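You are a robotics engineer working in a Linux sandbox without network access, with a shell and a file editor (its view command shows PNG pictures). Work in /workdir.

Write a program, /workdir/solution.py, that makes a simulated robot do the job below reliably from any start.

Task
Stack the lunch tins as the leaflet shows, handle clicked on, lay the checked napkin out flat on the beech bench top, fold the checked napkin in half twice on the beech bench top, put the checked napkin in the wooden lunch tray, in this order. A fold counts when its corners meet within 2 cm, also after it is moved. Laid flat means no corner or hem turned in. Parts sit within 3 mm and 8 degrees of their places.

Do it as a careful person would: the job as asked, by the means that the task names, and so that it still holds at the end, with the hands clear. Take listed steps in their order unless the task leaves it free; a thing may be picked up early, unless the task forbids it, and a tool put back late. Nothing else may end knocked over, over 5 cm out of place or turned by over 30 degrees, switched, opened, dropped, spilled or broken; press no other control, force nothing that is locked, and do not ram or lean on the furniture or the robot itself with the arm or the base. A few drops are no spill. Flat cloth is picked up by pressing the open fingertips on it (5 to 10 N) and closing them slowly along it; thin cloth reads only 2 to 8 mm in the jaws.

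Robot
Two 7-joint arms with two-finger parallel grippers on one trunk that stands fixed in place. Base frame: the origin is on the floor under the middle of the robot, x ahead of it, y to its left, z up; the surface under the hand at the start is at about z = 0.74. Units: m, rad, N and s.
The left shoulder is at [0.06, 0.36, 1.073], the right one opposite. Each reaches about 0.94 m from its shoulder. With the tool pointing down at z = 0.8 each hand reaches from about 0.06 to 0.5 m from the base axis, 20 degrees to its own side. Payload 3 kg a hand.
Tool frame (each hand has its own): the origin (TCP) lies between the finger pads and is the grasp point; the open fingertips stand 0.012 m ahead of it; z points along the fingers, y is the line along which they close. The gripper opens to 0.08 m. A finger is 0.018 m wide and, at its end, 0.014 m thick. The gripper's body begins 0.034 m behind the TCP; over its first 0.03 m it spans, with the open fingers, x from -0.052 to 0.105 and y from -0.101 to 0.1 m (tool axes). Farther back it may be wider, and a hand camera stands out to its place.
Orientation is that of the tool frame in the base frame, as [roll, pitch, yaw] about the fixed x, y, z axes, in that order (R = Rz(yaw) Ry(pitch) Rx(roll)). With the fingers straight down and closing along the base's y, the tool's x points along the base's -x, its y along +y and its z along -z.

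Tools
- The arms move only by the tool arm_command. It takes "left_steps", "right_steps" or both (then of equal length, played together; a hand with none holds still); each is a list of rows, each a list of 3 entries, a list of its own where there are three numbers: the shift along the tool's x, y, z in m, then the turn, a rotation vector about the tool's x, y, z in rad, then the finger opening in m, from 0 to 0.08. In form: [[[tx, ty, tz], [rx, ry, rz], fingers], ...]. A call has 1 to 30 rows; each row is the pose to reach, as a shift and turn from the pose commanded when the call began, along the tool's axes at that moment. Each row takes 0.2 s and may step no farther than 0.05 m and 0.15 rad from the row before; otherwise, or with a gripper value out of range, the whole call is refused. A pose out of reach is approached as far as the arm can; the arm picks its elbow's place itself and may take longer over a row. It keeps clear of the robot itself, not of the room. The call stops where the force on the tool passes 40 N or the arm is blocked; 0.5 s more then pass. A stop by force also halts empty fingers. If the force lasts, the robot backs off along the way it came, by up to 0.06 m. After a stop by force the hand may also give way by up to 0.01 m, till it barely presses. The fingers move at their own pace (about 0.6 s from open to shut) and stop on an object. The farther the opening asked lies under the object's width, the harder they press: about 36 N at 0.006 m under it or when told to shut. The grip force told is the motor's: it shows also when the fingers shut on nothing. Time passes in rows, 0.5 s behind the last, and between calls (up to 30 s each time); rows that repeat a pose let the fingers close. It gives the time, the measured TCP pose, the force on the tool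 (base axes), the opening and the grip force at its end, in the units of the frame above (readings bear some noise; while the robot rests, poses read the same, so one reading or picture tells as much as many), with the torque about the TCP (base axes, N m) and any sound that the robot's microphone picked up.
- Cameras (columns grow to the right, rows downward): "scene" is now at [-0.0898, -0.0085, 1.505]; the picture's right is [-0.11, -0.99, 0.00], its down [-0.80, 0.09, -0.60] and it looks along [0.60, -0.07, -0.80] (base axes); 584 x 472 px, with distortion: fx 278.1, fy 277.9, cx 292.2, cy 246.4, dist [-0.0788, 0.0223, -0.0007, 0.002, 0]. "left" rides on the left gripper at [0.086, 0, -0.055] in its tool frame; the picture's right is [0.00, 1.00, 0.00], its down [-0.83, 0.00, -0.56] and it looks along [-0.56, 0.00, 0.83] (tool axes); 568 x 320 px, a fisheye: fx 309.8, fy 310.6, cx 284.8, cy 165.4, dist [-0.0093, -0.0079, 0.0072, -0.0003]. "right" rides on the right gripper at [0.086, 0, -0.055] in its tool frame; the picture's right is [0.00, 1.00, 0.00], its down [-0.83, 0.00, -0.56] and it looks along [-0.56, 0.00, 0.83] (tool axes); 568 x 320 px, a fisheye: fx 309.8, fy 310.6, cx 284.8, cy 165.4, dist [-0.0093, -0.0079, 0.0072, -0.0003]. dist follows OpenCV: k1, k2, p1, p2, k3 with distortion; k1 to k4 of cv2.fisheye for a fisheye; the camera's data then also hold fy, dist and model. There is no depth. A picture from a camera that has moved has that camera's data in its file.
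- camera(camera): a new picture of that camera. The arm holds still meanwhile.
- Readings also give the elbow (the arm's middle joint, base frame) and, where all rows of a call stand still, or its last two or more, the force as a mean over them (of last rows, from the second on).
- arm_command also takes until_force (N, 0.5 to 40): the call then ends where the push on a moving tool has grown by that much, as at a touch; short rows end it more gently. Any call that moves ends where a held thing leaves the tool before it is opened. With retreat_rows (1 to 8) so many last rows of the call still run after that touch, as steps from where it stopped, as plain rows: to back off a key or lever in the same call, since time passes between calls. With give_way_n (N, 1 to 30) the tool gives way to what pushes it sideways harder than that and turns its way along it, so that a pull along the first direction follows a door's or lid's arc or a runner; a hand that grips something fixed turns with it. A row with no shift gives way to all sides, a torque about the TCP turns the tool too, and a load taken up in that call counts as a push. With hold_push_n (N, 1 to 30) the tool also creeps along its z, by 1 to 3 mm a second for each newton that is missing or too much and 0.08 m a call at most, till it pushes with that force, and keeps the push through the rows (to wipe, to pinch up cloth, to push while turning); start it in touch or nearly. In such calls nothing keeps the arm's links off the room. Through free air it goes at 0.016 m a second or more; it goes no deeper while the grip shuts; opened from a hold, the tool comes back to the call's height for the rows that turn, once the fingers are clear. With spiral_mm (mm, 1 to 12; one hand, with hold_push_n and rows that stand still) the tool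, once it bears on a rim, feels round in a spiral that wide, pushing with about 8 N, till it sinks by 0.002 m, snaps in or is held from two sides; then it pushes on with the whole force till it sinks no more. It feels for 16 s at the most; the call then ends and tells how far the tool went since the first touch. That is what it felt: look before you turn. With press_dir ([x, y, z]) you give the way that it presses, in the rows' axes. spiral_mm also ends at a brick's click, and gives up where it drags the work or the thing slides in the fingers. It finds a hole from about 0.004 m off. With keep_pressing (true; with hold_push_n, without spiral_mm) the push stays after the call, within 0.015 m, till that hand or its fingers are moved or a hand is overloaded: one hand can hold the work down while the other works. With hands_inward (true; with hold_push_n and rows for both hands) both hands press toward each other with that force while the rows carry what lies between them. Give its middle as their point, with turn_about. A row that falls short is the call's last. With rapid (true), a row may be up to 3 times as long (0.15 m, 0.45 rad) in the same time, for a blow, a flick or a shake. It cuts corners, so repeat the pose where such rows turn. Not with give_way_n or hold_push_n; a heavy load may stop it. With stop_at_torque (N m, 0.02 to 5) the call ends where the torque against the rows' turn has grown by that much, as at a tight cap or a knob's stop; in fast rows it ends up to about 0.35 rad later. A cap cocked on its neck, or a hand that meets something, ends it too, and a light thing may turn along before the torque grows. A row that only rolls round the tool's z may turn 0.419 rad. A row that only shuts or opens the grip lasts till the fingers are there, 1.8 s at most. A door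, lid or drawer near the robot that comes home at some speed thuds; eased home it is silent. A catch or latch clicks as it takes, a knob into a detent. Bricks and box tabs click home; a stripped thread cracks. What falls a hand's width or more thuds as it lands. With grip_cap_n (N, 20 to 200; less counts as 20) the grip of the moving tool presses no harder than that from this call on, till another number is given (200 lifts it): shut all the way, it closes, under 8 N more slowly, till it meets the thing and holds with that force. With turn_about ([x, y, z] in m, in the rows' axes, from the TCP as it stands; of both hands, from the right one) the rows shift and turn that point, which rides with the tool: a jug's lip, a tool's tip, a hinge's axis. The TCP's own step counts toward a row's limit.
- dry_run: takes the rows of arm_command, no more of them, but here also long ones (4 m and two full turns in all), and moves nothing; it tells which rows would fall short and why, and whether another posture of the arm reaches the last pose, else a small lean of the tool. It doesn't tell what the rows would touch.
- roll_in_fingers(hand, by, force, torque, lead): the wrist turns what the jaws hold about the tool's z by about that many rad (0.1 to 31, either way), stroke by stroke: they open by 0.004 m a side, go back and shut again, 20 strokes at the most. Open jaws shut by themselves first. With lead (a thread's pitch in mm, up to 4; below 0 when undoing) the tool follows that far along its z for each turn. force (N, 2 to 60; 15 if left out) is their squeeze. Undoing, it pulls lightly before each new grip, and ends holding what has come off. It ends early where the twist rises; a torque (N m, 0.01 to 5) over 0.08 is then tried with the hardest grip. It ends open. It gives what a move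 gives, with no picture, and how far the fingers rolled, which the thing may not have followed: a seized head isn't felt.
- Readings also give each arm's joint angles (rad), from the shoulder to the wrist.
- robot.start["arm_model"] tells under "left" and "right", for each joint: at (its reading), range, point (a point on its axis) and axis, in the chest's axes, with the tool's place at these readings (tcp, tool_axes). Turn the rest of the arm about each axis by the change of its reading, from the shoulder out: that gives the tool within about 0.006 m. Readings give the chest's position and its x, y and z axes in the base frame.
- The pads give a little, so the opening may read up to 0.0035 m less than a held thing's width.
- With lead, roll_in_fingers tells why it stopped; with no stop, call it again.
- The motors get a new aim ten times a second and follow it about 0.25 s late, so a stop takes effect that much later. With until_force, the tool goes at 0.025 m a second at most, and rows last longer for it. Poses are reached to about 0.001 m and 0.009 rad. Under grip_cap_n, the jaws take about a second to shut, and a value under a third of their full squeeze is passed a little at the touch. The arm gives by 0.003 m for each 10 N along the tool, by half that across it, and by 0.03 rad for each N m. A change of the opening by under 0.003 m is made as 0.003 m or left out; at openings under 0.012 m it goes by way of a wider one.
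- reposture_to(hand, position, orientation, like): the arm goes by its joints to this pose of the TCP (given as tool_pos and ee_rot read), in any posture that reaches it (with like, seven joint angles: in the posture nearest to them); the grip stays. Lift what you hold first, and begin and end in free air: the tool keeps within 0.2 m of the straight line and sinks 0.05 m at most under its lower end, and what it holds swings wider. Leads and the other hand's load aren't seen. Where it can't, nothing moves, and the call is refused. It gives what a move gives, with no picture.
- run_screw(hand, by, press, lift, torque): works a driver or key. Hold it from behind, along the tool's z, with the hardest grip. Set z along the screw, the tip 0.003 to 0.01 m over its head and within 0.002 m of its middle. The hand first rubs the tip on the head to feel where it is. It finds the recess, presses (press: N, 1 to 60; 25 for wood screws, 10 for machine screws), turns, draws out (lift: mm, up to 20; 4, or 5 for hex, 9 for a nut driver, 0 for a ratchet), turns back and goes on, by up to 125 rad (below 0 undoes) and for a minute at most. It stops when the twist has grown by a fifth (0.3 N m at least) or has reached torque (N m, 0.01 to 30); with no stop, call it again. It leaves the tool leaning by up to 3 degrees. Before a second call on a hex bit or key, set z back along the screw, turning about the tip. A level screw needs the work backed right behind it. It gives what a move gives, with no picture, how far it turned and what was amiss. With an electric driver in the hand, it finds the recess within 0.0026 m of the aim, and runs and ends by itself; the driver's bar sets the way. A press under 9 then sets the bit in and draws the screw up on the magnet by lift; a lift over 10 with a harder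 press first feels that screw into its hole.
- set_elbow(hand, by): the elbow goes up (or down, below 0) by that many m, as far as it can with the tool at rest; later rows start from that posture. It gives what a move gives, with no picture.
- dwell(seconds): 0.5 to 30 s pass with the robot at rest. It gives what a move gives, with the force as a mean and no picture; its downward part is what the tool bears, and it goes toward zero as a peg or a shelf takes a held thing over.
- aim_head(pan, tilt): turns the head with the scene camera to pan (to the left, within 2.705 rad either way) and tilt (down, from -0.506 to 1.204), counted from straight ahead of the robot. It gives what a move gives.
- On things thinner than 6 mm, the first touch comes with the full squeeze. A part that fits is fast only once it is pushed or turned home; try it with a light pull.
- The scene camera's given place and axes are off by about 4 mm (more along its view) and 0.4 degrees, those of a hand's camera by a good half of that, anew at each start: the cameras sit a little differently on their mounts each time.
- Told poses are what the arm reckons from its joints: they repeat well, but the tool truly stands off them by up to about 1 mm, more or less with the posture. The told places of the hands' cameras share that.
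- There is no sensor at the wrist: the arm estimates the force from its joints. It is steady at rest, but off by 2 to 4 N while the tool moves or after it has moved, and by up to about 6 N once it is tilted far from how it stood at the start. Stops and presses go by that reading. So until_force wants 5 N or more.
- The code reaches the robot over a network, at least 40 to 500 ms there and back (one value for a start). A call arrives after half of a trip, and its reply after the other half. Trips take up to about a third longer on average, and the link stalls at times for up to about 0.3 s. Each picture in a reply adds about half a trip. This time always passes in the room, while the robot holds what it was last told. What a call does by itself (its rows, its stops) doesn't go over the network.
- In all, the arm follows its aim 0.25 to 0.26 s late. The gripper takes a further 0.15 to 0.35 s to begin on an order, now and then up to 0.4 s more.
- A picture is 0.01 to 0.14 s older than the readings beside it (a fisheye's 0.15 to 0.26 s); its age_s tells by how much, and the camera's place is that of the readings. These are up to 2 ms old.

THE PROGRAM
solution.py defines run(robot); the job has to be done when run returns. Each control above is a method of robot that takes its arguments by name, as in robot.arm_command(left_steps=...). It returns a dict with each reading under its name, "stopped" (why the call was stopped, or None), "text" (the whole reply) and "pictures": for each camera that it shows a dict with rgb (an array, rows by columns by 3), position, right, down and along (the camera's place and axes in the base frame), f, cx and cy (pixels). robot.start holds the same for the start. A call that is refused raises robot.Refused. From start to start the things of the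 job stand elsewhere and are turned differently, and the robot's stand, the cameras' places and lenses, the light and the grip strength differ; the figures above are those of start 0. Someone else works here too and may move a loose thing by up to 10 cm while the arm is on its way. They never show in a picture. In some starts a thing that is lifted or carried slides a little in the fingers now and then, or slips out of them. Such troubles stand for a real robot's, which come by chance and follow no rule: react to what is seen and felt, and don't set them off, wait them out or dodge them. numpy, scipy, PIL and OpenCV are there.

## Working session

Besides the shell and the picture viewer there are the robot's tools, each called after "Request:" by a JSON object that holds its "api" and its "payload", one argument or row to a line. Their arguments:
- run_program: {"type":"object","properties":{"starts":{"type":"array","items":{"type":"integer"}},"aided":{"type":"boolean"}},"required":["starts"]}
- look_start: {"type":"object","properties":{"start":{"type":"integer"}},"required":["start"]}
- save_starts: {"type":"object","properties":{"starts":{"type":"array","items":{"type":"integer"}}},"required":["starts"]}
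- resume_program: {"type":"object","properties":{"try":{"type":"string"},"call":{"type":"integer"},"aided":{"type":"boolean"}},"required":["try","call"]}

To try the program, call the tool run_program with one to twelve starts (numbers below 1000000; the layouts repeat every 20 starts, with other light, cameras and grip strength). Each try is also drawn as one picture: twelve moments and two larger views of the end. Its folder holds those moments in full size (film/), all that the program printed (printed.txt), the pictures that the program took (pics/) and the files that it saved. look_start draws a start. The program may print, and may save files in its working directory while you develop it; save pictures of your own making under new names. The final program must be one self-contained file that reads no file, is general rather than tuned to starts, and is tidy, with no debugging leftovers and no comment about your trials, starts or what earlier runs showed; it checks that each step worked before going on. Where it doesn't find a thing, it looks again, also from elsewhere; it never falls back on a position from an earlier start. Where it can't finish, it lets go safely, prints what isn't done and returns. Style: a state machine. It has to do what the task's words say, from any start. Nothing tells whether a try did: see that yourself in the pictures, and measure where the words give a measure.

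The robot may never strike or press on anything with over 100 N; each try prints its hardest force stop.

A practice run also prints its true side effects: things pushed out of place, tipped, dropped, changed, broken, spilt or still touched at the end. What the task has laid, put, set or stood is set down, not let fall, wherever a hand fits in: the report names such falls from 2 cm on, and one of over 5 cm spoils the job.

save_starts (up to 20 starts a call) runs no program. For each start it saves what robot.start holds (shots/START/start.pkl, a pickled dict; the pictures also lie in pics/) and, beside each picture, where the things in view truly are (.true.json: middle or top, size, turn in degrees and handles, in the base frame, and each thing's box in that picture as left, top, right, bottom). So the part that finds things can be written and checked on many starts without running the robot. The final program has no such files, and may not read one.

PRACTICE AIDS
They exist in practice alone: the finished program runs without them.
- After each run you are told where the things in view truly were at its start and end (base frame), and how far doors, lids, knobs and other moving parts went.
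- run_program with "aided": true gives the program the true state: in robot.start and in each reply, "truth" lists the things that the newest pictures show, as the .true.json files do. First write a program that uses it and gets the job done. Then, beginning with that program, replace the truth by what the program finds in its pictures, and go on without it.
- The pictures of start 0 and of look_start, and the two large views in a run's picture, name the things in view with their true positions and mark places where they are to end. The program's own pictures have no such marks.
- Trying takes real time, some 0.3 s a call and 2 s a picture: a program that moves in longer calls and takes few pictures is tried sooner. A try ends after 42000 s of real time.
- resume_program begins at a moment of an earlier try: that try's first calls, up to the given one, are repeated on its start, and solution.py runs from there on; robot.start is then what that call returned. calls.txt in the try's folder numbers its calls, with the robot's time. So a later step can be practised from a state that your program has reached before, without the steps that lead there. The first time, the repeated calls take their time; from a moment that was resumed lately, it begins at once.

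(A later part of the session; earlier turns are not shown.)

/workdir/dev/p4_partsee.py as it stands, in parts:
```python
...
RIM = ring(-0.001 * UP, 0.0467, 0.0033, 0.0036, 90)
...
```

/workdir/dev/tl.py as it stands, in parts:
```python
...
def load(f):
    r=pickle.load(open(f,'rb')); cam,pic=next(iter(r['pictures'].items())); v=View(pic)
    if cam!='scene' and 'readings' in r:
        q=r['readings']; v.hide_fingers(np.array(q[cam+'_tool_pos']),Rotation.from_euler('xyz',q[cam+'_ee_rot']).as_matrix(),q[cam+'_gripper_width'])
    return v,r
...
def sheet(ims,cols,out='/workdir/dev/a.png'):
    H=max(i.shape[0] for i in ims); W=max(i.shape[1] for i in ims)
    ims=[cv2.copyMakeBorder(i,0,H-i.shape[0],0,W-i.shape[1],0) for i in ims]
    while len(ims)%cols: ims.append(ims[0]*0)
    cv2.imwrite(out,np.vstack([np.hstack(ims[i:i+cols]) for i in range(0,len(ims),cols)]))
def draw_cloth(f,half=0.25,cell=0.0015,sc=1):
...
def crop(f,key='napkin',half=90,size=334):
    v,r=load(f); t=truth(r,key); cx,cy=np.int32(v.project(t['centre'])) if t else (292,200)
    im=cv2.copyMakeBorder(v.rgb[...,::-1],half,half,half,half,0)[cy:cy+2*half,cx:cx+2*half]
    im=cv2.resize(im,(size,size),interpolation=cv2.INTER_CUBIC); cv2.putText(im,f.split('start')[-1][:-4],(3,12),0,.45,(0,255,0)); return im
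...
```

```bash
cd /workdir; cat dev/p6_clothsee.py dev/p8_tray.py dev/p9_job.py dev/dbg.py dev/x_all.py dev/lg.sh
```

```text
# ---------------------------------------------------------------- seeing the napkin

NAPKIN = 0.352
CHECKS = 24
CHECK = NAPKIN / CHECKS


@dataclass
class Corner:
    """A point of the napkin's outline; match tells how much the checks there look like one of its own corners."""
    tip: np.ndarray
    inward: np.ndarray
    angle: float
    flaw: float
    match: float = 0.0

    @property
    def grade(self):
        """About 1 for a corner of the napkin that lies flat, below 0.5 for other points."""
        return self.match - 0.8 * abs(self.angle - np.pi / 2) - 40 * max(self.flaw - 0.002, 0)

    def hem(self, side):
        """The direction of the hem that leaves the corner to the left (1) or right (-1) of its middle line."""
        return heading(bearing(self.inward) + side * self.angle / 2)


class Cloth:
    """The napkin as it shows in a plan."""

    def __init__(self, plan):
        self.plan = plan
        redness, yellowness = chroma(cv2.GaussianBlur(plan.rgb, (0, 0), 0.7))
        self.redness = redness
        self.mask = self._segment(redness, yellowness)
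        self.area = self.mask.sum() * plan.cell ** 2
        self.middle = plan.xy[self.mask].mean(0) if self.area else None
        contours, _ = cv2.findContours(self.mask.astype(np.uint8), cv2.RETR_EXTERNAL, cv2.CHAIN_APPROX_NONE)
        self.outline = self._evened(plan.place(contours[0][:, 0, ::-1])) if self.area > 4e-4 else np.zeros((0, 2))
        self.cut = plan.at(plan.grown(~np.pad(plan.seen[1:-1, 1:-1], 1), 0.004), self.outline) > 0
        self.corners = self._corners()

    def _segment(self, redness, yellowness):
        plan = self.plan
        tint = redness - 1.2 * yellowness
        wood = np.percentile(tint[plan.seen], 35) if plan.seen.any() else 0
        red = plan.opened(plan.seen & (tint > wood + 0.55) & (redness > 0.4), 0.0018)
        labels, count = ndimage.label(red)
        sizes = np.bincount(labels.ravel()) * plan.cell ** 2
        squares = red & (sizes < 4 * CHECK ** 2)[labels]
        core = largest_patch(plan.closed(squares, 0.016), squares / sizes[labels])
        if len(np.unique(labels[core & squares])) < 6:
            return np.zeros_like(core)
        core = largest_patch(plan.closed(red & plan.grown(core, 0.03), 0.014), core)
        paleness = np.minimum(redness, 0.3) - 1.2 * yellowness
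        near = plan.grown(core, 1.7 * CHECK)
        around = plan.seen & plan.grown(near, 0.03) & ~near
        white = np.percentile(paleness[core], 25)
        floor = np.percentile(paleness[around], 50) if around.any() else wood
        glare = (plan.rgb[..., 1] > 243) & (redness < 0.06) & ~plan.grown(core, 1.1 * CHECK)
        cloth = plan.seen & near & ~glare & (paleness > white - np.clip(0.42 * (white - floor), 0.06, 0.16))
        cloth = plan.opened(ndimage.binary_fill_holes(cloth | core), 0.003)
        return ndimage.binary_fill_holes(largest_patch(plan.closed(cloth, 0.008), core))

    @staticmethod
    def _evened(outline):
        """The outline with a point every 2 mm."""
        ring = np.vstack([outline, outline[:1]])
        run = np.r_[0, np.cumsum(np.linalg.norm(np.diff(ring, axis=0), axis=1))]
        return np.stack([np.interp(np.arange(0, run[-1], 0.002), run, ring[:, k]) for k in (0, 1)], -1)

    def _corners(self, arm=20):
        """Places where two fairly straight stretches of the outline meet in a point."""
        ring = self.outline
        if len(ring) < 4 * arm:
            return []
        chord = (np.roll(ring, arm, 0) + np.roll(ring, -arm, 0)) / 2
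        sharpness = np.linalg.norm(chord - ring, axis=1) * (self.plan.at(self.mask, (chord + ring) / 2) > 0.5)
        peaks = (sharpness == ndimage.maximum_filter1d(sharpness, arm + 1, mode="wrap")) & (sharpness > 0.014)
        found = []
        for i in np.flatnonzero(peaks):
            if self.cut[(i + np.arange(-arm // 2, arm // 2 + 1)) % len(ring)].any():
                continue
            sides = [ring[(i + way * np.arange(5, arm + 5)) % len(ring)] for way in (-1, 1)]
            lines = [fit_line(side) for side in sides]
            ways = [way * np.sign(way @ (middle - ring[i])) for middle, way in lines]
            tip = crossing(*lines)
            flaw = max(np.abs((side - tip) @ across(way)).max() for side, way in zip(sides, ways))
            if dist(tip, ring[i]) > 0.018:
                tip, flaw = ring[i], flaw + 0.01
            inward = unit(ways[0] + ways[1])
            found.append(Corner(tip, inward, np.arccos(np.clip(ways[0] @ ways[1], -1, 1)), flaw,
                                self._corner_match(tip, inward)))
        return found

    def _likeness(self, points, u, v):
        """Best correlation, over small shifts, of the picture with the checks at check coordinates u and v."""
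        shifts = np.array([[x, y] for x in (-1, 0, 1) for y in (-1, 0, 1)]) * 0.003
        seen = np.minimum(self.plan.at(self.redness, points + shifts[:, None]), 0.8)
        stripes = np.array([((u + i) % 2 < 1) * 1.0 + ((v + j) % 2 < 1) for i in (0, 1) for j in (0, 1)])
        seen, checks = [(m - m.mean(1)[:, None]) / (m.std(1)[:, None] + 1e-6) for m in (seen, stripes ** 2)]
        return (checks @ seen.T / len(u)).max(1)

    def _corner_match(self, tip, inward):
        u, v = np.mgrid[0.25:3:0.5, 0.25:3:0.5].reshape(2, -1)
        ways = [heading(bearing(inward) - np.pi / 4 + twist) for twist in (-0.1, 0, 0.1)]
        return max(self._likeness(tip + CHECK * (np.outer(u, w) + np.outer(v, across(w))), u, v).max() for w in ways)

    def lies_flat_along(self, corner, side):
        """How well the checks show in the strip along one hem of a corner."""
        u, v = np.mgrid[0.25:3.5:0.5, 0.25:2:0.5].reshape(2, -1)
        way = corner.hem(side)
        return self._likeness(corner.tip + CHECK * (np.outer(u, way) - side * np.outer(v, across(way))), u, v).max()

    def edge_at(self, spot, inward, leeway=0.025):
        """The spot moved along a line onto the outline, or None where the outline does not show there."""
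        depth, aside = (self.outline - spot) @ inward, (self.outline - spot) @ across(inward)
        here = (abs(depth) < leeway) & (abs(aside) < 0.012) & ~self.cut
        return spot + inward * np.percentile(depth[here], 20) if here.sum() > 5 else None

    def phase(self, spot, way):
        """How far, as an angle, a spot lies along a way behind the beginning of a red stripe."""
        t, s = np.mgrid[-1.875:2:0.25, -1.75:2:0.5].reshape(2, -1)
        seen = self.plan.at(self.redness, spot + CHECK * (np.outer(t, way) + np.outer(s, across(way))))
        return np.angle(1j * seen @ np.exp(-1j * np.pi * t))

    def bend(self, a, b):
        """How far the outline strays from the straight line between two of its points."""
        i, j = sorted(int(np.argmin(np.linalg.norm(self.outline - p, axis=1))) for p in (a, b))
        stretches = self.outline[i:j + 1], np.vstack([self.outline[j:], self.outline[:i + 1]])
        return np.abs((min(stretches, key=len) - a) @ across(unit(b - a))).max()

    def hems(self):
        """Pairs of the napkin's own corners that have one hem between them, the neatest first."""
        found = []
        for a, b in combinations([k for k in self.corners if k.grade > 0.35], 2):
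            way = unit(b.tip - a.tip)
            same_side = (a.inward @ across(way)) * (b.inward @ across(way)) > 0.2
            if same_side and min(a.inward @ way, -b.inward @ way) > 0.35 and 0.3 < dist(a.tip, b.tip) < 0.37:
                fault = abs(dist(a.tip, b.tip) - NAPKIN) + 0.5 * self.bend(a.tip, b.tip)
                found.append((fault - 0.03 * min(a.grade, b.grade), a, b))
        return [(a, b) for _, a, b in sorted(found, key=lambda entry: entry[0])]

    def quad(self):
        """The corners of the four-sided figure that fits the outline, in order round it, or None."""
        if len(self.outline) < 80 or self.cut.mean() > 0.1:
            return None
        box = cv2.boxPoints(cv2.minAreaRect(self.outline.astype(np.float32))).astype(float)
        lines = []
        for a, b in zip(box, np.roll(box, -1, 0)):
            along = (self.outline - a) @ unit(b - a) / dist(a, b)
            side = self.outline[(abs(along - 0.5) < 0.4) & (abs((self.outline - a) @ across(unit(b - a))) < 0.035)]
            if len(side) < 15:
                return None
            lines.append(fit_line(side))
        return np.array([crossing(lines[k - 1], lines[k]) for k in range(4)])

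    def flatness(self):
        """How well the worst part shows the checks of the open napkin, and how much its worst corner or hem lacks."""
        quad = self.quad()
        if quad is None or self.area < 0.9 * NAPKIN ** 2:
            return 0.0, NAPKIN
        blocks = []
        for i, j in np.mgrid[:CHECKS:4, :CHECKS:4].reshape(2, -1).T:
            u, v = np.mgrid[i + 0.25:i + 4:0.5, j + 0.25:j + 4:0.5].reshape(2, -1)
            s, t = u / CHECKS, v / CHECKS
            blocks.append(self._likeness(np.stack([(1 - s) * (1 - t), s * (1 - t), s * t, (1 - s) * t], -1) @ quad, u, v))
        rim = np.vstack([np.linspace(a, b, 24) for a, b in zip(quad, np.roll(quad, -1, 0))])
        gaps = np.linalg.norm(rim[:, None] - self.outline, axis=-1).min(1)
        return np.min(blocks, 0).max(), gaps.max()


# ---------------------------------------------------------------- moving the tray

ASIDE = {hand: Pose(vec(0.45, 0.5 * SIDE[hand], 1.15), -0.5 * SIDE[hand]) for hand in HANDS}


def step_aside(arms):
    """Both hands up and out of the head's view."""
    arms.follow({hand: [arms.pose[hand].at_height(max(arms.pose[hand].point[2], 1.0)), ASIDE[hand]] for hand in HANDS}, leeway=1)


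class Tray:
    """Slides the tray over the bench with the right hand on its far wall."""

    def __init__(self, arms, room):
        self.arms, self.room = arms, room
        self.home = None
        self.parking = Square(vec(room.near + 0.185, room.right + 0.14), 0.0, TRAY_HALF)

    def locate(self):
        room = self.room
        for distance in (0.4, 0.48, 0.4):
            view = viewpoint(vec(room.tray.centre + (0.015, 0), BENCH_Z), distance, 0.0, 0.13).within_reach("right")
            self.arms.travel({"right": view}, room, leeway=0.2)
            tray = find_tray(self.arms.look("right"), room.tray.centre, 0.13)
            if tray:
                room.tray = tray
                return
            step_aside(self.arms)
            room.tray = (find_room(self.arms.look("scene")) or room).tray
        raise Trouble("the tray is not to be seen")

    @staticmethod
    def grip(tray, opening, up=0.0):
        return Pose(vec(tray.centre + heading(tray.yaw) * 0.1225, TRAY_TOP + 0.002 + up), tray.yaw + np.pi / 2, opening)

    def take(self):
        arms = self.arms
        for _ in range(3):
            self.locate()
            tray = self.room.tray
            arms.travel({"right": self.grip(tray, 0.03, 0.08)}, self.room)
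            arms.go("right", self.grip(tray, 0.03, 0.018))
            if not arms.play(arms.rows({"right": [self.grip(tray, 0.03)]}, 0.05), until_force=9):
                arms.play({"right": [self.grip(tray, 0.0)]}, grip_cap_n=40)
                if 0.0025 < arms.width("right") < 0.012:
                    self.home = self.home or tray
                    return
            self.let_go()
        raise Trouble("the tray was not caught")

    def let_go(self):
        pose = self.arms.measured("right").but(opening=0.02)
        self.arms.go("right", pose, pose, pose, pose.shifted(z=0.08), leeway=1)

    def slide(self, goal):
        """Along the bench's near side, round the things farther back."""
        self.take()
        start = self.room.tray
        nearer, farther = sorted((start, goal), key=lambda tray: tray.centre[0])
        corner = replace(farther, centre=vec(nearer.centre[0], farther.centre[1]))
        try:
            self.arms.go("right", self.grip(corner, 0.0), self.grip(goal, 0.0), speed=0.15)
            if self.arms.width("right") < 0.0025:
                raise Trouble("the tray slipped")
            self.room.tray = goal
        finally:
            self.let_go()

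    def stands_at(self, place):
        tray = self.room.tray
        return dist(tray.centre, place.centre) < 0.025 and abs(nearest_angle(tray.yaw - place.yaw, 0, np.pi / 2)) < 0.15


# ---------------------------------------------------------------- the job

class Job:
    """The state machine: each state is a method that does one step, checks it, and names the next state."""

    TRIES = {"look_round": 4, "stack_tins": 24, "flatten": 12}
    CLOTH_STEPS = "flatten", "fold_once", "fold_twice", "fill_tray", "check"
    TASKS = ("the tins are not stacked with the handle clicked on", "the napkin is not laid out flat",
             "the napkin is not folded twice", "the napkin is not in the tray", "the tray is not back in its place")

    def __init__(self, robot):
        self.robot, self.arms = robot, Arms(robot)
        self.room = self.tins = self.tray = self.napkin = self.open_cloth = None
        self.visits = {}
        self.done = 0

    def look_round(self):
        self.robot.aim_head(pan=(0.0, -0.15, 0.15, 0.0)[self.visits["look_round"] - 1], tilt=0.9)
        step_aside(self.arms)
        self.room = find_room(self.arms.look("scene"))
        if not self.room:
            return "look_round"
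        self.tins, self.tray = Tins(self.arms, self.room), Tray(self.arms, self.room)
        return "stack_tins"

    def stack_tins(self):
        self.tins.survey()
        if PARTS[self.tins.top] is not GRIP:
            self.tins.add()
            return "stack_tins"
        self.done = 1
        self.napkin = Napkin(self.arms, self.room)
        return "park_tray"

    def park_tray(self):
        self.arms.travel({"left": self.napkin.rest}, self.room, leeway=0.2)
        if self.tray.home is None or not self.tray.stands_at(self.tray.parking):
            self.tray.slide(self.tray.parking)
        return "flatten"

    def flatten(self):
        self.done = 1
        self.open_cloth = self.napkin.flatten()
        self.done = 2
        return "fold_once"

    def fold_once(self):
        self.napkin.fold_once(self.open_cloth)
        return "fold_twice"

    def fold_twice(self):
        self.napkin.fold_twice()
        self.done = 3
        return "fetch_tray"

    def fetch_tray(self):
        self.tray.slide(self.napkin.berth)
        return "fill_tray"

    def fill_tray(self):
        self.napkin.put_in_tray()
        self.done = 4
        return "return_tray"

    def return_tray(self):
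        self.tray.slide(self.tray.home)
        self.tray.locate()
        return "check" if self.tray.stands_at(self.tray.home) else "return_tray"

    def check(self):
        self.napkin.check_in_tray()
        self.done = 5
        return "finish"

    def recover(self, state):
        """Free the hands after a step that did not work."""
        if state == "stack_tins" and self.tins.carrying:
            self.tins.set_down()
        if state in self.CLOTH_STEPS:
            self.napkin.let_go()

    def finish(self):
        if self.tray and self.tray.home and not self.tray.stands_at(self.tray.home):
            step_aside(self.arms)
            self.tray.slide(self.tray.home)
        step_aside(self.arms)

    def attempt(self, action, *arguments):
        """Do something again till nothing stops it, three times at the most."""
        for _ in range(3):
            with suppress(Trouble, self.robot.Refused):
                return action(*arguments)

    def run(self):
        state = "look_round"
        while state != "finish":
            self.visits[state] = self.visits.get(state, 0) + 1
            if self.visits[state] > self.TRIES.get(state, 14):
                break
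            try:
                log('##', state, self.arms.reading["t"])
                state = getattr(self, state)()
            except (Trouble, self.robot.Refused) as trouble:
                print(f"{state}: {str(trouble)[:70]}")
                log('TROUBLE', str(trouble)[:100], [l[:150] for l in self.arms.reading['text'].split('\n') if 'reach' in l])
                self.attempt(self.recover, state)
                if state in self.CLOTH_STEPS:
                    state = "park_tray"
        self.attempt(self.finish)
        print("done" if self.done == len(self.TASKS) else "not done: " + "; ".join(self.TASKS[self.done:]))


def run(robot):
    Job(robot).run()


# ---- development only
import os, pickle
START=int(os.getcwd().split('start')[-1].split('_')[0]) if 'start' in os.getcwd().split('/')[-1] else 0
def log(*a):
    with open('log.txt','a') as f: print(*[np.round(x,4).tolist() if isinstance(x,(np.ndarray,float)) else x for x in a],file=f)
LIMIT=[1e9]
class Quit(Exception): pass
class Spy:
    def __init__(s,robot):
        s.r=robot; s.start=robot.start; s.Refused=robot.Refused; s.last=robot.start; s.n=0; s.truth={t['name']:t for t in robot.start.get('truth',[])}; s.calls=0; s.cloth=0
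    def __getattr__(s,name):
        def call(**k):
            if s.last.get('t',0)>LIMIT[0]: print('time limit'); raise Quit()
            r=getattr(s.r,name)(**k); s.calls+=1
            if 'hold_push_n' in k and s.cloth: log('   [%d t=%.0f] press'%(s.calls,r['t']),[(h[0],round(r[h+'_gripper_width']*1000,1),round(r[h+'_tool_pos'][2]*1000-740,1),round(r[h+'_wrist_force'][2])) for h in HANDS if h+'_steps' in k])
            if 't' in r: s.last=r
            if r.get('stopped'): log('   [%d t=%.1f] %s'%(s.calls,s.last['t'],r['stopped'][:90]))
            if name=='camera':
                import inspect
                fn=[f.function for f in inspect.stack()[1:6] if not f.function.startswith(('look','<','view','glance'))][0]
                for t in r.get('truth',[]): s.truth[t['name']]=t
                d=dict(r); d['readings']={a:b for a,b in s.last.items() if a not in('pictures','truth')}
                pickle.dump(d,open('%03d_%s.pkl'%(s.calls,fn),'wb'))
                t=next((t for t in r.get('truth',[]) if 'napkin' in t['name']),None)
                if t and s.cloth:
                    c=np.array(t['own_corners']); 
                    log('   [%d t=%.1f] %s open %.2f top %.3f'%(s.calls,s.last['t'],fn,t['lies_open'],t['top_z']),str(np.int32(c*1000-[0,0,741]).tolist()).replace(' ',''))
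            return r
        return call
def tr(a,*ks):
    T=a.robot.truth
    log('     ',*['%s %s %d/%d'%(k,np.int32(np.round(np.array(t['centre'])*1000)).tolist(),t['yaw'],t['tilt']) for k in ks for n,t in T.items() if k in n and 'prep' not in n and (k!='red' or 'red en' in n)])
class HandleJob(Job):
    def stack_tins(s):
        t=s.tins; t.top=0; t.survey(); t.rough={}; part=GRIP
        frame,edges=t.locate(part); tr(s.arms,'handle')
        if not t.pick(part,frame,t.easiest_grip(part,frame)): t.misses.append(frame.point)
        elif not shows_holes(edges.view,frame): t.set_down(); t.roll_handle()
        elif not t.put_on(part): t.set_down()
        else: t.survey(); tr(s.arms,'green','handle'); return 'finish'
        return 'stack_tins'
class TNapkin(Napkin):
    def take_folded(s,way,length):
        super().take_folded(way,length); s.taken()
    def taken(s): s.arms.look('scene')
    def hoist(s,lay):
        super().hoist(lay)
        if lay.length<0.2: s.arms.look('scene')
class NapJob(Job):
    def stack_tins(s):
        s.tins.survey(); s.robot.cloth=1; s.done=1; s.napkin=TNapkin(s.arms,s.room); return 'park_tray'
def run(robot):
    global ROLL,ROLL_AT,DROP,END_GATHER,END_PITCH,END_SPAN
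    if START%20==4:
        ROLL,ROLL_AT=[(1,.021),(-1,.021),(1,.025),(-1,.017)][START//20%4]; LIMIT[0]=150; J=HandleJob
    else:
        k=[3,6,8,10,11,12,16,18].index(START%20); LIMIT[0]=330; J=NapJob
        if k&1: DROP=0.018
        if k&2: END_GATHER=0.045
        if (k^k>>1^k>>2)&1==0: END_PITCH,END_SPAN=0.08,0.138
        log('variant',DROP,END_GATHER,END_PITCH)
    try: J(Spy(robot)).run()
    except Quit: pass
#!/bin/bash
r=$1; shift
for s in "$@"; do echo "== $s"; cat /workdir/runs/${r}_start$s/log.txt | grep -v -E "${SKIP:-refine|strips|apex ease}" | sed -e 's/^ *//' -e 's/ t=\([0-9]*\)\.[0-9]\]/ \1]/' -e "s/[()']//g" -e 's/, /,/g' -e 's/ top 0\./ ^/' | cut -c1-${W:-150}; done
```

```bash
cd /workdir; for s in 3 6 10 12; do echo "=== $s"; head -1 runs/028_start$s/log.txt; awk '/## fold_twice/{f=1} f{print} /TROUBLE|## check/{if(f&&n++>0)exit}' runs/028_start$s/log.txt | sed -e 's/^ *//' -e "s/[()']//g" -e 's/, /,/g' | cut -c1-150 | head -30; done
```

```text
=== 3
variant 0.007 0.033 0.08
## fold_twice 198.5
[84 t=203.3] close_look open 0.51 top 0.753 [[448,34,3],[755,-118,1],[762,-118,0],[443,32,0]]
[85 t=203.3] close_look open 0.51 top 0.753 [[448,34,3],[755,-118,1],[762,-118,0],[443,32,0]]
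[89 t=215] press [r,2.0,14.3,4]
[92 t=222] press [l,2.0,14.1,9]
[94 t=223.4] taken open 0.47 top 0.806 [[470,7,40],[747,-110,1],[755,-109,0],[460,-11,37]]
plan [0.55,0.022] 101.4592 1 0.0218
[96 t=227.9] hoist open 0.06 top 1.108 [[436,64,341],[446,54,24],[440,58,15],[439,44,338]]
[98 t=233.6] onto_lower_half open 0.33 top 0.892 [[659,109,125],[462,64,5],[451,61,1],[662,89,122]]
[99 t=233.6] onto_lower_half open 0.33 top 0.892 [[659,109,125],[462,64,5],[451,61,1],[662,89,122]]
lower [-15.3723,-30.8496] 5.7418 0.1732
[105 t=248.4] folded open 0.27 top 0.760 [[476,47,2],[461,64,5],[450,61,4],[475,24,6]]
folded [-0.0003,-0.0021,0.002,0.0023] 1.011
## fetch_tray 248.4
[107 t=252.8] locate open 0.27 top 0.760 [[476,47,2],[461,64,5],[450,61,4],[475,24,6]]
tray [0.4743,-0.5105,0.7554] -0.1044 0.6472
## fill_tray 267.5
[115 t=271.8] folded open 0.27 top 0.760 [[476,47,2],[461,64,5],[450,61,4],[475,24,6]]
folded [-0.0007,-0.0018,0.0019,0.0018] 1.0084
[117 t=277.4] close_look open 0.27 top 0.760 [[476,47,2],[461,64,5],[450,61,4],[475,24,6]]
[118 t=277.4] close_look open 0.27 top 0.760 [[476,47,2],[461,64,5],[450,61,4],[475,24,6]]
[122 t=287] press [r,3.1,14.8,8]
[125 t=295] press [l,3.4,17.3,8]
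[127 t=296.1] taken open 0.23 top 0.795 [[474,53,5],[463,69,5],[452,67,2],[478,29,10]]
[129 t=300.9] hoist open 0.09 top 0.926 [[396,-222,35],[418,-207,15],[419,-197,10],[420,-242,17]]
[135 t=319.8] folded open 0.25 top 0.764 [[442,-227,17],[505,-205,5],[483,-196,5],[439,-244,5]]
folded [0.0084,0.007,-0.0003,0.0326] 1.1261
TROUBLE the fold is not neat []
## park_tray 327.9
=== 6
variant 0.018 0.033 0.2
## fold_twice 140.7
[67 t=145.2] close_look open 0.50 top 0.758 [[761,-36,1],[761,-47,2],[430,78,0],[429,86,8]]
[68 t=145.2] close_look open 0.50 top 0.758 [[761,-36,1],[761,-47,2],[430,78,0],[429,86,8]]
[72 t=156] press [r,2.1,15.0,6]
[75 t=167] press [l,1.8,15.5,9]
[77 t=167.8] taken open 0.48 top 0.800 [[751,-27,1],[752,-39,3],[420,71,0],[445,49,38]]
plan [0.575,0.036] 90.0 1 0.0324
[79 t=170.5] hoist open 0.17 top 1.096 [[496,77,17],[434,18,7],[554,-85,177],[473,89,337]]
[81 t=174.5] onto_lower_half open 0.29 top 0.881 [[530,64,14],[466,31,0],[619,-120,0],[698,87,119]]
TROUBLE the napkins lower half is not to be seen []
## park_tray 181.5
## flatten 184.5
[87 t=188.4] flatten open 0.26 top 0.802 [[623,70,0],[519,11,0],[617,-196,0],[572,-10,24]]
flat? 0.2339 0.0 0.352 0
[89 t=192.1] close_look open 0.26 top 0.802 [[623,70,0],[519,11,0],[617,-196,0],[572,-10,24]]
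[93 t=201] press [r,2.1,13.7,6]
[97 t=211.3] far_end open 0.42 top 0.884 [[549,10,0],[517,-149,1],[678,-397,134],[501,-236,0]]
span 0.3861
[101 t=220] press [l,2.3,13.8,10]
plan [0.571,-0.064] 80.0 -1 0.0225
[108 t=233.1] take_apex open 0.48 top 0.780 [[729,141,10],[474,-87,7],[656,-318,29],[442,-53,0]]
[112 t=242] press [l,2.1,14.3,7]
plan [0.565,-0.064] 90.0 1 0.0247
[119 t=258.3] flatten open 0.81 top 0.772 [[740,82,5],[654,-229,0],[399,-248,0],[406,88,0]]
flat? 0.8228 0.0 0.352 0
[121 t=262.6] close_look open 0.81 top 0.772 [[740,82,5],[654,-229,0],[399,-248,0],[406,88,0]]
[125 t=272] press [r,2.1,12.7,9]
[129 t=282.3] far_end open 0.46 top 0.869 [[620,-245,0],[633,-389,113],[598,-226,0],[397,-33,0]]
span 0.4081
[133 t=291] press [l,13.8,13.8,8]
=== 10
variant 0.018 0.045 0.08
## fold_twice 131.3
[67 t=134.8] close_look open 0.50 top 0.758 [[759,-111,12],[747,-126,7],[447,37,0],[444,44,4]]
[68 t=134.8] close_look open 0.50 top 0.758 [[759,-111,12],[747,-126,7],[447,37,0],[444,44,4]]
[72 t=142] press [r,2.5,14.2,10]
[75 t=148] press [l,1.8,13.9,8]
[77 t=149.2] taken open 0.48 top 0.809 [[748,-100,10],[737,-115,6],[430,23,0],[474,4,68]]
plan [0.475,0.055] 101.4592 1 0.0205
[79 t=153.6] hoist open 0.11 top 1.111 [[347,102,18],[402,-92,7],[339,-16,190],[363,95,370]]
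[81 t=157.7] onto_lower_half open 0.41 top 0.895 [[383,118,0],[429,-82,8],[553,29,1],[585,140,154]]
[82 t=157.7] onto_lower_half open 0.41 top 0.894 [[383,118,0],[429,-82,8],[553,29,1],[585,140,153]]
TROUBLE the napkins lower half is not to be seen []
## park_tray 163.9
## flatten 166.8
[88 t=171.0] flatten open 0.28 top 0.797 [[664,3,0],[448,-93,0],[545,-210,11],[523,-56,2]]
flat? 0.2758 0.0 0.352 0
[90 t=175.8] close_look open 0.28 top 0.797 [[664,3,0],[448,-93,0],[545,-210,11],[523,-56,2]]
[94 t=184] press [r,11.5,14.0,12]
[96 t=186.7] stopped in row 2 right hand: the held thing left the tool; the commanded pose is now the
[103 t=200] press [r,11.9,13.8,8]
[108 t=211.2] far_end open 0.41 top 0.886 [[647,-247,0],[644,-415,145],[571,-229,35],[401,-107,9]]
span 0.4014
[112 t=219] press [l,1.8,12.1,8]
plan [0.531,-0.16] 82.8648 -1 0.0208
[119 t=232.4] take_apex open 0.46 top 0.784 [[434,-141,13],[625,-364,43],[420,-135,0],[683,44,0]]
[123 t=241] press [l,2.5,13.6,8]
plan [0.565,-0.12] 91.1459 1 0.0214
[130 t=255.7] flatten open 0.42 top 0.772 [[399,31,12],[461,-253,8],[408,45,0],[688,50,0]]
flat? 0.4196 0.0 0.352 0
[132 t=260.6] close_look open 0.42 top 0.772 [[399,31,12],[461,-253,8],[408,45,0],[688,50,0]]
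[136 t=268] press [r,2.5,12.5,9]
=== 12
variant 0.018 0.033 0.08
## fold_twice 202.7
[89 t=207.1] close_look open 0.50 top 0.758 [[768,-154,0],[759,-165,0],[460,22,3],[463,24,5]]
[90 t=207.1] close_look open 0.50 top 0.758 [[768,-154,0],[759,-165,0],[460,22,3],[463,24,5]]
[94 t=216] press [r,2.2,14.7,3]
[97 t=223] press [l,1.5,13.1,9]
[99 t=223.9] taken open 0.46 top 0.804 [[756,-139,0],[751,-154,2],[444,5,6],[462,-12,37]]
plan [0.582,-0.023] 112.9183 1 0.0225
[101 t=227.7] hoist open 0.10 top 1.100 [[472,-42,20],[487,-115,0],[447,-154,265],[453,-27,339]]
[103 t=231.8] onto_lower_half open 0.30 top 0.885 [[498,-31,0],[534,-159,28],[682,64,58],[661,63,123]]
TROUBLE the napkins lower half is not to be seen []
## park_tray 238.1
## flatten 241.2
[109 t=245.8] flatten open 0.27 top 0.800 [[625,-10,0],[568,-158,2],[577,-139,6],[529,-94,0]]
flat? 0.2679 0.0 0.352 0
[111 t=248.9] close_look open 0.27 top 0.800 [[625,-10,0],[568,-158,2],[577,-139,6],[529,-94,0]]
[115 t=261] press [r,0.0,15.7,8]
[123 t=276] press [r,2.7,15.5,8]
[127 t=286.1] far_end open 0.25 top 0.879 [[564,-217,0],[550,-238,0],[586,-411,67],[608,-444,6]]
span 0.2612
[134 t=300] press [r,3.1,13.7,7]
[138 t=310.5] far_end open 0.28 top 0.883 [[648,-439,131],[643,-460,119],[590,-264,0],[483,-381,13]]
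TROUBLE the napkins far end is not to be seen []
```

```bash
cd /workdir; cat dev/tl.py dev/t_raw.py; ls runs/028_start3 runs/028_start3/film; nproc; free -g | head -2
```

```text
import sys,pickle,glob,os
src=''.join(open('/workdir/dev/'+f).read() for f in sorted(os.listdir('/workdir/dev')) if f.startswith('p') and f[1].isdigit())
def log(*a): print(np.round(a[-1],2),end=' ')
exec(compile(src,'parts','exec'))
def load(f):
    r=pickle.load(open(f,'rb')); cam,pic=next(iter(r['pictures'].items())); v=View(pic)
    if cam!='scene' and 'readings' in r:
        q=r['readings']; v.hide_fingers(np.array(q[cam+'_tool_pos']),Rotation.from_euler('xyz',q[cam+'_ee_rot']).as_matrix(),q[cam+'_gripper_width'])
    return v,r
def truth(r,key):
    return next((t for t in r.get('truth',[]) if key in t['name']),None)
def canvas(P,sc=1):
    im=P.rgb[::-1,::-1,::-1].astype(np.uint8).copy(); im[~P.seen[::-1,::-1]]//=3
    im=cv2.resize(im,None,fx=sc,fy=sc); n=P.rgb.shape[0]
    return im,lambda xy:np.int32(np.round((n-1-(np.asarray(xy)[...,:2]-P.origin)[...,::-1]/P.cell+0.5)*sc-0.5))
def sheet(ims,cols,out='/workdir/dev/a.png'):
    H=max(i.shape[0] for i in ims); W=max(i.shape[1] for i in ims)
    ims=[cv2.copyMakeBorder(i,0,H-i.shape[0],0,W-i.shape[1],0) for i in ims]
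    while len(ims)%cols: ims.append(ims[0]*0)
    cv2.imwrite(out,np.vstack([np.hstack(ims[i:i+cols]) for i in range(0,len(ims),cols)]))
def draw_cloth(f,half=0.25,cell=0.0015,sc=1):
    v,r=load(f); t=truth(r,'napkin'); c=t['centre'] if t else v.place+v.axes[2]*(0.74-v.place[2])/v.axes[2][2]
    P=Plan(v,c,half,0.742,cell); C=Cloth(P); im,px=canvas(P,sc)
    if len(C.outline): cv2.polylines(im,[px(C.outline)],True,(255,0,0))
    for p,q in C.hems(): cv2.line(im,px(p.tip+p.inward*.02),px(q.tip+q.inward*.02),(0,255,255),2)
    for k in C.corners:
        cv2.line(im,px(k.tip),px(k.tip+k.inward*0.03),(0,160,0),2); cv2.putText(im,'%d/%.0f'%(k.match*100,k.grade*100),px(k.tip-k.inward*0.015)-[20,0],0,.4,(0,0,0))
    fl=C.flatness()
    t=truth(r,'napkin')
    if t:
        for q in t['own_corners']: cv2.circle(im,px(q),3,(255,0,255),-1 if q[2]<0.746 else 1)
    cv2.putText(im,f.split('start')[-1][:-4]+' %.2f f%.2f g%.0f T%.2f'%(C.area/NAPKIN**2,fl[0],fl[1]*1000,t['lies_open'] if t else 0),(3,12),0,.45,(0,255,0))
    return im
def crop(f,key='napkin',half=90,size=334):
    v,r=load(f); t=truth(r,key); cx,cy=np.int32(v.project(t['centre'])) if t else (292,200)
    im=cv2.copyMakeBorder(v.rgb[...,::-1],half,half,half,half,0)[cy:cy+2*half,cx:cx+2*half]
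    im=cv2.resize(im,(size,size),interpolation=cv2.INTER_CUBIC); cv2.putText(im,f.split('start')[-1][:-4],(3,12),0,.45,(0,255,0)); return im
def overlay(v,items,box=None,sc=3):
    im=cv2.resize(v.rgb[...,::-1],None,fx=sc,fy=sc,interpolation=cv2.INTER_CUBIC); allp=[]
    for shape,fr in items:
        pts,ways=fr.place(shape[:,:3]),shape[:,3:6]@fr.axes.T
        sides=np.cross(ways,pts-v.place); sides/=np.linalg.norm(sides,axis=1,keepdims=True); st=(sides@fr.axes[:,2:])**2; sides*=np.sqrt(shape[:,6:7]**2*(1-st)+shape[:,7:]**2*st)/2
        for e in (pts+sides,pts-sides):
            for p in (v.project(e)+0.5)*sc-0.5: cv2.circle(im,np.int32(p*16),16,(0,255,0),-1,cv2.LINE_AA,4); allp.append(p)
    lo=np.int32(np.clip(np.min(allp,0)-15,0,None)); hi=np.int32(np.max(allp,0)+15)
    return np.ascontiguousarray(im[lo[1]:hi[1],lo[0]:hi[0]][::-1,::-1])
def true_frame(r,key,z=None):
    t=truth(r,key); return upright(t['centre'][:2],t['foot_top_z'][1] if z is None else z,np.radians(t['yaw']))
def diff(a,b):
    return np.round((a.point-b.point)*1000,1).tolist(),np.round(np.degrees(Rotation.from_matrix(a.axes@b.axes.T).as_rotvec()),1).tolist()
STAND=(0.02,0.02,0.003,1e-5,1e-5,0.2); HELD=(0.005,0.005,0.005,0.05,0.05,0.05)
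from tl import *
# usage: t_raw.py cols scale files(pkl)
ims=[]
for f in sys.argv[3:]:
    v,r=load(f); im=v.rgb[::-1,::-1,::-1] if v.fisheye else v.rgb[...,::-1]
    im=cv2.resize(im,None,fx=float(sys.argv[2]),fy=float(sys.argv[2]),interpolation=cv2.INTER_CUBIC); cv2.putText(im,f.split('start')[-1][:-4],(3,14),0,.5,(0,255,0)); ims.append(im)
sheet(ims,int(sys.argv[1]))
runs/028_start3:
003_run.pkl
005_search.pkl
007_survey.pkl
010_locate.pkl
018_flatten.pkl
020_close_look.pkl
028_far_end.pkl
039_take_apex.pkl
050_flatten.pkl
052_close_look.pkl
053_close_look.pkl
067_flatten.pkl
069_middle_grips.pkl
070_middle_grips.pkl
077_hoist.pkl
082_folded.pkl
084_close_look.pkl
085_close_look.pkl
094_taken.pkl
096_hoist.pkl
098_onto_lower_half.pkl
099_onto_lower_half.pkl
105_folded.pkl
107_locate.pkl
115_folded.pkl
117_close_look.pkl
118_close_look.pkl
127_taken.pkl
129_hoist.pkl
135_folded.pkl
calls.txt
film
film.png
log.txt
pics
printed.txt
solution.py

runs/028_start3/film:
00_0s.png
01_28s.png
02_45s.png
03_74s.png
04_94s.png
05_123s.png
06_148s.png
07_185s.png
08_210s.png
09_242s.png
10_287s.png
11_332s.png
2
               total        used        free      shared  buff/cache   available
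Mem:               3           0           3           0           0           3
```

```bash
cd /workdir/dev; python3 - <<'E'
from tl import *
R='/workdir/runs/028_start'
fs=[R+'3/094_taken.pkl',R+'3/096_hoist.pkl',R+'3/127_taken.pkl',R+'3/129_hoist.pkl',R+'6/077_taken.pkl',R+'10/077_taken.pkl']
ims=[crop(f,half=60,size=400) for f in fs]
ims+=[draw_cloth(R+'3/105_folded.pkl',0.16,0.0008),draw_cloth(R+'3/135_folded.pkl',0.16,0.0008)]
sheet(ims,4)
E
```

```text
(no output)
```

View /workdir/dev/a.png

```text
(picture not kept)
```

```bash
cd /workdir
grep -n "thickness\|roll" dev/old_p7_v2.py | head; for d in runs/023_start*; do echo "== $d"; awk '/fold_twice|fold2|fold_again/{f=1} f{print}' $d/log.txt | sed -e 's/^ *//' -e "s/[()']//g" -e 's/, /,/g' | cut -c1-140 | head -9; done 2>/dev/null | head -90
```

```text
124:        roll = -0.0012 * layers / (opening + 0.009) * across(inward)
126:                    nearest_angle(yaw, -SIDE[hand] * 1.2, 2 * np.pi), opening, roll)
361:        middles = (quad + np.roll(quad, 1, 0)) / 2
378:                quad = np.roll(quad, 1, 0)
379:            excess = np.linalg.norm(quad - np.roll(quad, -1, 0), axis=1) - (length, width, length, width)
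== runs/023_start1
== runs/023_start10
== runs/023_start11
== runs/023_start12
== runs/023_start16
== runs/023_start17
== runs/023_start18
== runs/023_start2
== runs/023_start3
== runs/023_start5
== runs/023_start7
== runs/023_start8
```

```bash
cd /workdir; for d in runs/016* runs/018*; do echo "== $d"; tail -12 $d/log.txt | sed -e 's/^ *//' -e "s/[()']//g" -e 's/, /,/g' | cut -c1-170; done; python3 - <<'E'
import pickle
r=pickle.load(open('/workdir/runs/028_start3/105_folded.pkl','rb'))
print([t for t in r['truth'] if 'napkin' in t['name']])
E
```

```text
== runs/016_start3
half      t=146 open 0.51 top 15 [[641,41,1],[658,-305,2],[654,-308,0],[641,44,0]] w [79.9,79.6]
pinch dt 4.6 [right,0.002,0.7537,5.9]
lifted    t=157 open 0.41 top 74 [[629,16,1],[645,-268,1],[638,-287,0],[629,21,0]] w [79.9,2.4]
hang      t=160 open 0.08 top 219 [[614,-3,23],[586,-46,27],[599,-42,13],[590,-17,9]] w [79.9,2.4]
hang      t=160 open 0.08 top 219 [[614,-7,23],[587,-48,27],[599,-45,13],[590,-21,9]] w [79.9,2.4]
held      t=164 open 0.24 top 39 [[643,-75,0],[589,-74,4],[620,-91,12],[603,-83,0]] w [79.9,2.4]
fold2     t=168 open 0.25 top 25 [[633,-61,0],[584,-65,3],[615,-79,13],[602,-75,0]] w [79.9,30.3]
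spread 49
over      t=170 open 0.25 top 25 [[633,-61,0],[584,-65,3],[615,-79,13],[602,-75,0]] w [79.9,79.6]
== runs/018_start3
hang      t=136 open 0.09 top 205 [[622,67,34],[302,-73,28],[295,-60,28],[617,85,30]] w [2.0,2.0]
held      t=139 open 0.49 top 20 [[647,20,0],[325,-124,0],[323,-121,3],[647,23,9]] w [2.0,2.0]
fold1     t=143 open 0.52 top 9 [[638,25,0],[325,-124,0],[323,-122,3],[637,29,9]] w [29.9,29.9]
miss 0.0099 0.0041
between   t=147 open 0.52 top 9 [[638,25,0],[325,-124,0],[323,-122,3],[637,29,9]] w [59.8,59.8]
pinch dt 4.8 [left,0.0037,0.7558,9.2,right,0.0031,0.7555,6.8]
lifted    t=158 open 0.43 top 58 [[613,11,0],[348,-113,0],[347,-110,3],[613,14,9]] w [3.7,3.1]
hang      t=162 open 0.06 top 203 [[620,10,23],[606,10,22],[596,9,25],[638,19,28]] w [3.7,3.1]
held      t=167 open 0.25 top 20 [[560,-15,0],[557,-12,0],[549,-9,0],[558,-11,6]] w [4.1,3.7]
fold2     t=172 open 0.26 top 16 [[560,-15,0],[557,-11,0],[549,-9,0],[559,-11,6]] w [29.9,29.6]
spread 13
over      t=178 open 0.26 top 16 [[560,-15,0],[557,-11,0],[549,-9,0],[559,-11,6]] w [79.9,79.9]
[{'name': 'checked napkin', 'centre': [0.558, 0.0, 0.743], 'corners': [[0.668, -0.065, 0.74], [0.62, 0.106, 0.755], [0.45, 0.061, 0.745], [0.497, -0.105, 0.741]], 'top_z': 0.76, 'own_corners': [[0.476, 0.047, 0.743], [0.461, 0.064, 0.746], [0.45, 0.061, 0.745], [0.475, 0.024, 0.747]], 'lies_open': 0.27}]
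```

```bash
cd /workdir; for d in runs/023_start*; do echo "== ${d#*_}"; awk '/^ *folded/{f=1} f{print}' $d/log.txt | grep -v "plan\|close_look" | sed -e 's/^ *//' -e "s/[()']//g" -e 's/, /,/g' -e 's/ top 0\./ ^/' | cut -c1-125 | head -8; done 2>/dev/null | head -80; sed -n 345,357p dev/old_p7_v2.py >/dev/null; grep -n "RIDGE\|ENDS\|STROKE" dev/old_p7_v2.py dev/old_p6_v1.py | head
```

```text
== start1
folded [0.005,0.0049,0.0027,0.0042] 1.0455
FOLD1
refine left [5.8913,-5.1089] 0.9621
refine right [7.8404,1.6697] 0.8584
[55 t=119] press [l,12.4,15.7,2,r,16.4,15.6,2]
[55 t=118.7] stopped in row 8 left hand: the force on the tool passed its limit at 49 N the readings
w [0.0018,0.0032]
[63 t=131.4] folded open 0.50 ^762 [[736,-119,10],[733,-126,8],[415,27,0],[437,29,0]]
== start10
folded [-0.0044,0.0013,0.0018,0.001] 1.0126
FOLD1
refine left [-3.0297,-1.0983] 0.8223
refine right [0.9576,2.9797] 0.8766
[54 t=115] press [l,1.8,15.5,8,r,3.2,17.0,11]
w [0.0018,0.0018]
[61 t=126.0] folded open 0.50 ^756 [[755,-140,2],[752,-148,2],[462,35,0],[464,27,1]]
folded [-0.0063,0.0013,-0.0086,0.0019] 0.9914
== start11
== start12
folded [-0.0055,-0.0055,0.0008,0.0003] 0.9858
FOLD1
refine left [-2.5792,-4.1902] 0.8646
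refine right [8.6236,10.0864] 0.7182
[67 t=160] press [l,2.0,15.0,10,r,2.4,15.8,3]
w [0.002,0.0024]
[74 t=172.2] folded open 0.50 ^757 [[453,6,11],[753,-162,0],[760,-167,0],[448,0,1]]
folded [-0.0074,-0.004,-0.0069,0.0003] 0.9733
== start16
folded [0.0097,0.0033,0.0035,0.0023] 1.0403
FOLD1
refine left [3.908,-1.6756] 0.9535
refine right [1.6186,0.5845] 0.957
[130 t=280] press [l,2.4,15.5,8,r,2.4,15.0,2]
w [0.0022,0.0024]
== start17
folded [-0.0009,0.0015,0.0021,0.0007] 1.0154
FOLD1
refine left [1.2233,-2.1932] 0.8618
refine right [11.2977,11.5092] 0.7619
[54 t=136] press [l,2.5,15.3,2,r,4.0,14.8,4]
[54 t=136.0] stopped in row 12 right hand: the force on the tool passed its limit at 48 N the readin
w [0.0025,0.004]
[61 t=147.7] folded open 0.51 ^755 [[755,-182,2],[752,-186,1],[457,-7,0],[455,-3,11]]
== start18
folded [-0.0054,0.0008,-0.0017,0.0003] 1.0014
FOLD1
TROUBLE the right hand fell short [right hand out of reach,approached as far as the arm can: row 19 row 19: joint 2,4 at its 
[53 t=134.2] flatten open 0.50 ^755 [[673,-212,2],[670,-219,2],[371,-29,0],[375,-28,5]]
flat? 0.4995 0.0 0.352 2
refine right [4.6971,1.0995] 0.9769
[56 t=139.1] take_first_corner open 0.50 ^755 [[673,-212,2],[670,-219,2],[371,-29,0],[375,-28,5]]
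strips [np.float640.9828163450979819,np.float640.9824865111251493]
== start2
== start3
folded [-0.0047,-0.0097,0.0048,0.0005] 0.9715
FOLD1
[85 t=227] press [l,3.1,15.5,15,r,12.2,14.9,17]
ridge w [0.0027,0.0119]
[93 t=248.4] folded open 0.28 ^764 [[638,123,18],[636,130,13],[668,104,0],[616,143,0]]
folded [0.0033,-0.0042,0.0194,-0.001] 1.0518
FOLD2 not neat
== start5
folded [-0.0054,-0.0012,0.0008,-0.0043] 0.9903
FOLD1
refine left [0.7344,-1.0714] 0.9363
refine right [5.9501,2.1525] 0.8587
[54 t=128] press [l,3.0,15.0,8,r,3.8,14.8,8]
w [0.003,0.0037]
drape [0.565,-0.015] [-0.9825,0.1862]
[58 t=135.8] spy open 0.29 ^883 [[457,93,0],[451,77,0],[618,55,124],[618,61,121]]
== start7
folded [-0.0006,-0.0017,0.0026,0.0029] 1.0111
FOLD1
[95 t=240] press [l,2.9,16.0,14,r,3.1,15.4,8]
ridge w [0.0029,0.0029]
[103 t=254.5] folded open 0.27 ^766 [[644,6,0],[657,0,0],[677,-41,0],[654,-5,0]]
folded [0.0036,-0.0086,0.0195,0.0087] 1.0734
FOLD2 not neat
== start8
dev/old_p7_v2.py:227:        self.lay(self.plan_lay(wish, NAPKIN, [side]), stroke=STROKE)
dev/old_p7_v2.py:403:        self.lay(lay, stroke=STROKE)
dev/old_p7_v2.py:430:            if self.take_edge(*self.edge_toward(self.spine * ENDS), 2, 0.036 + 0.005 * attempt):
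```

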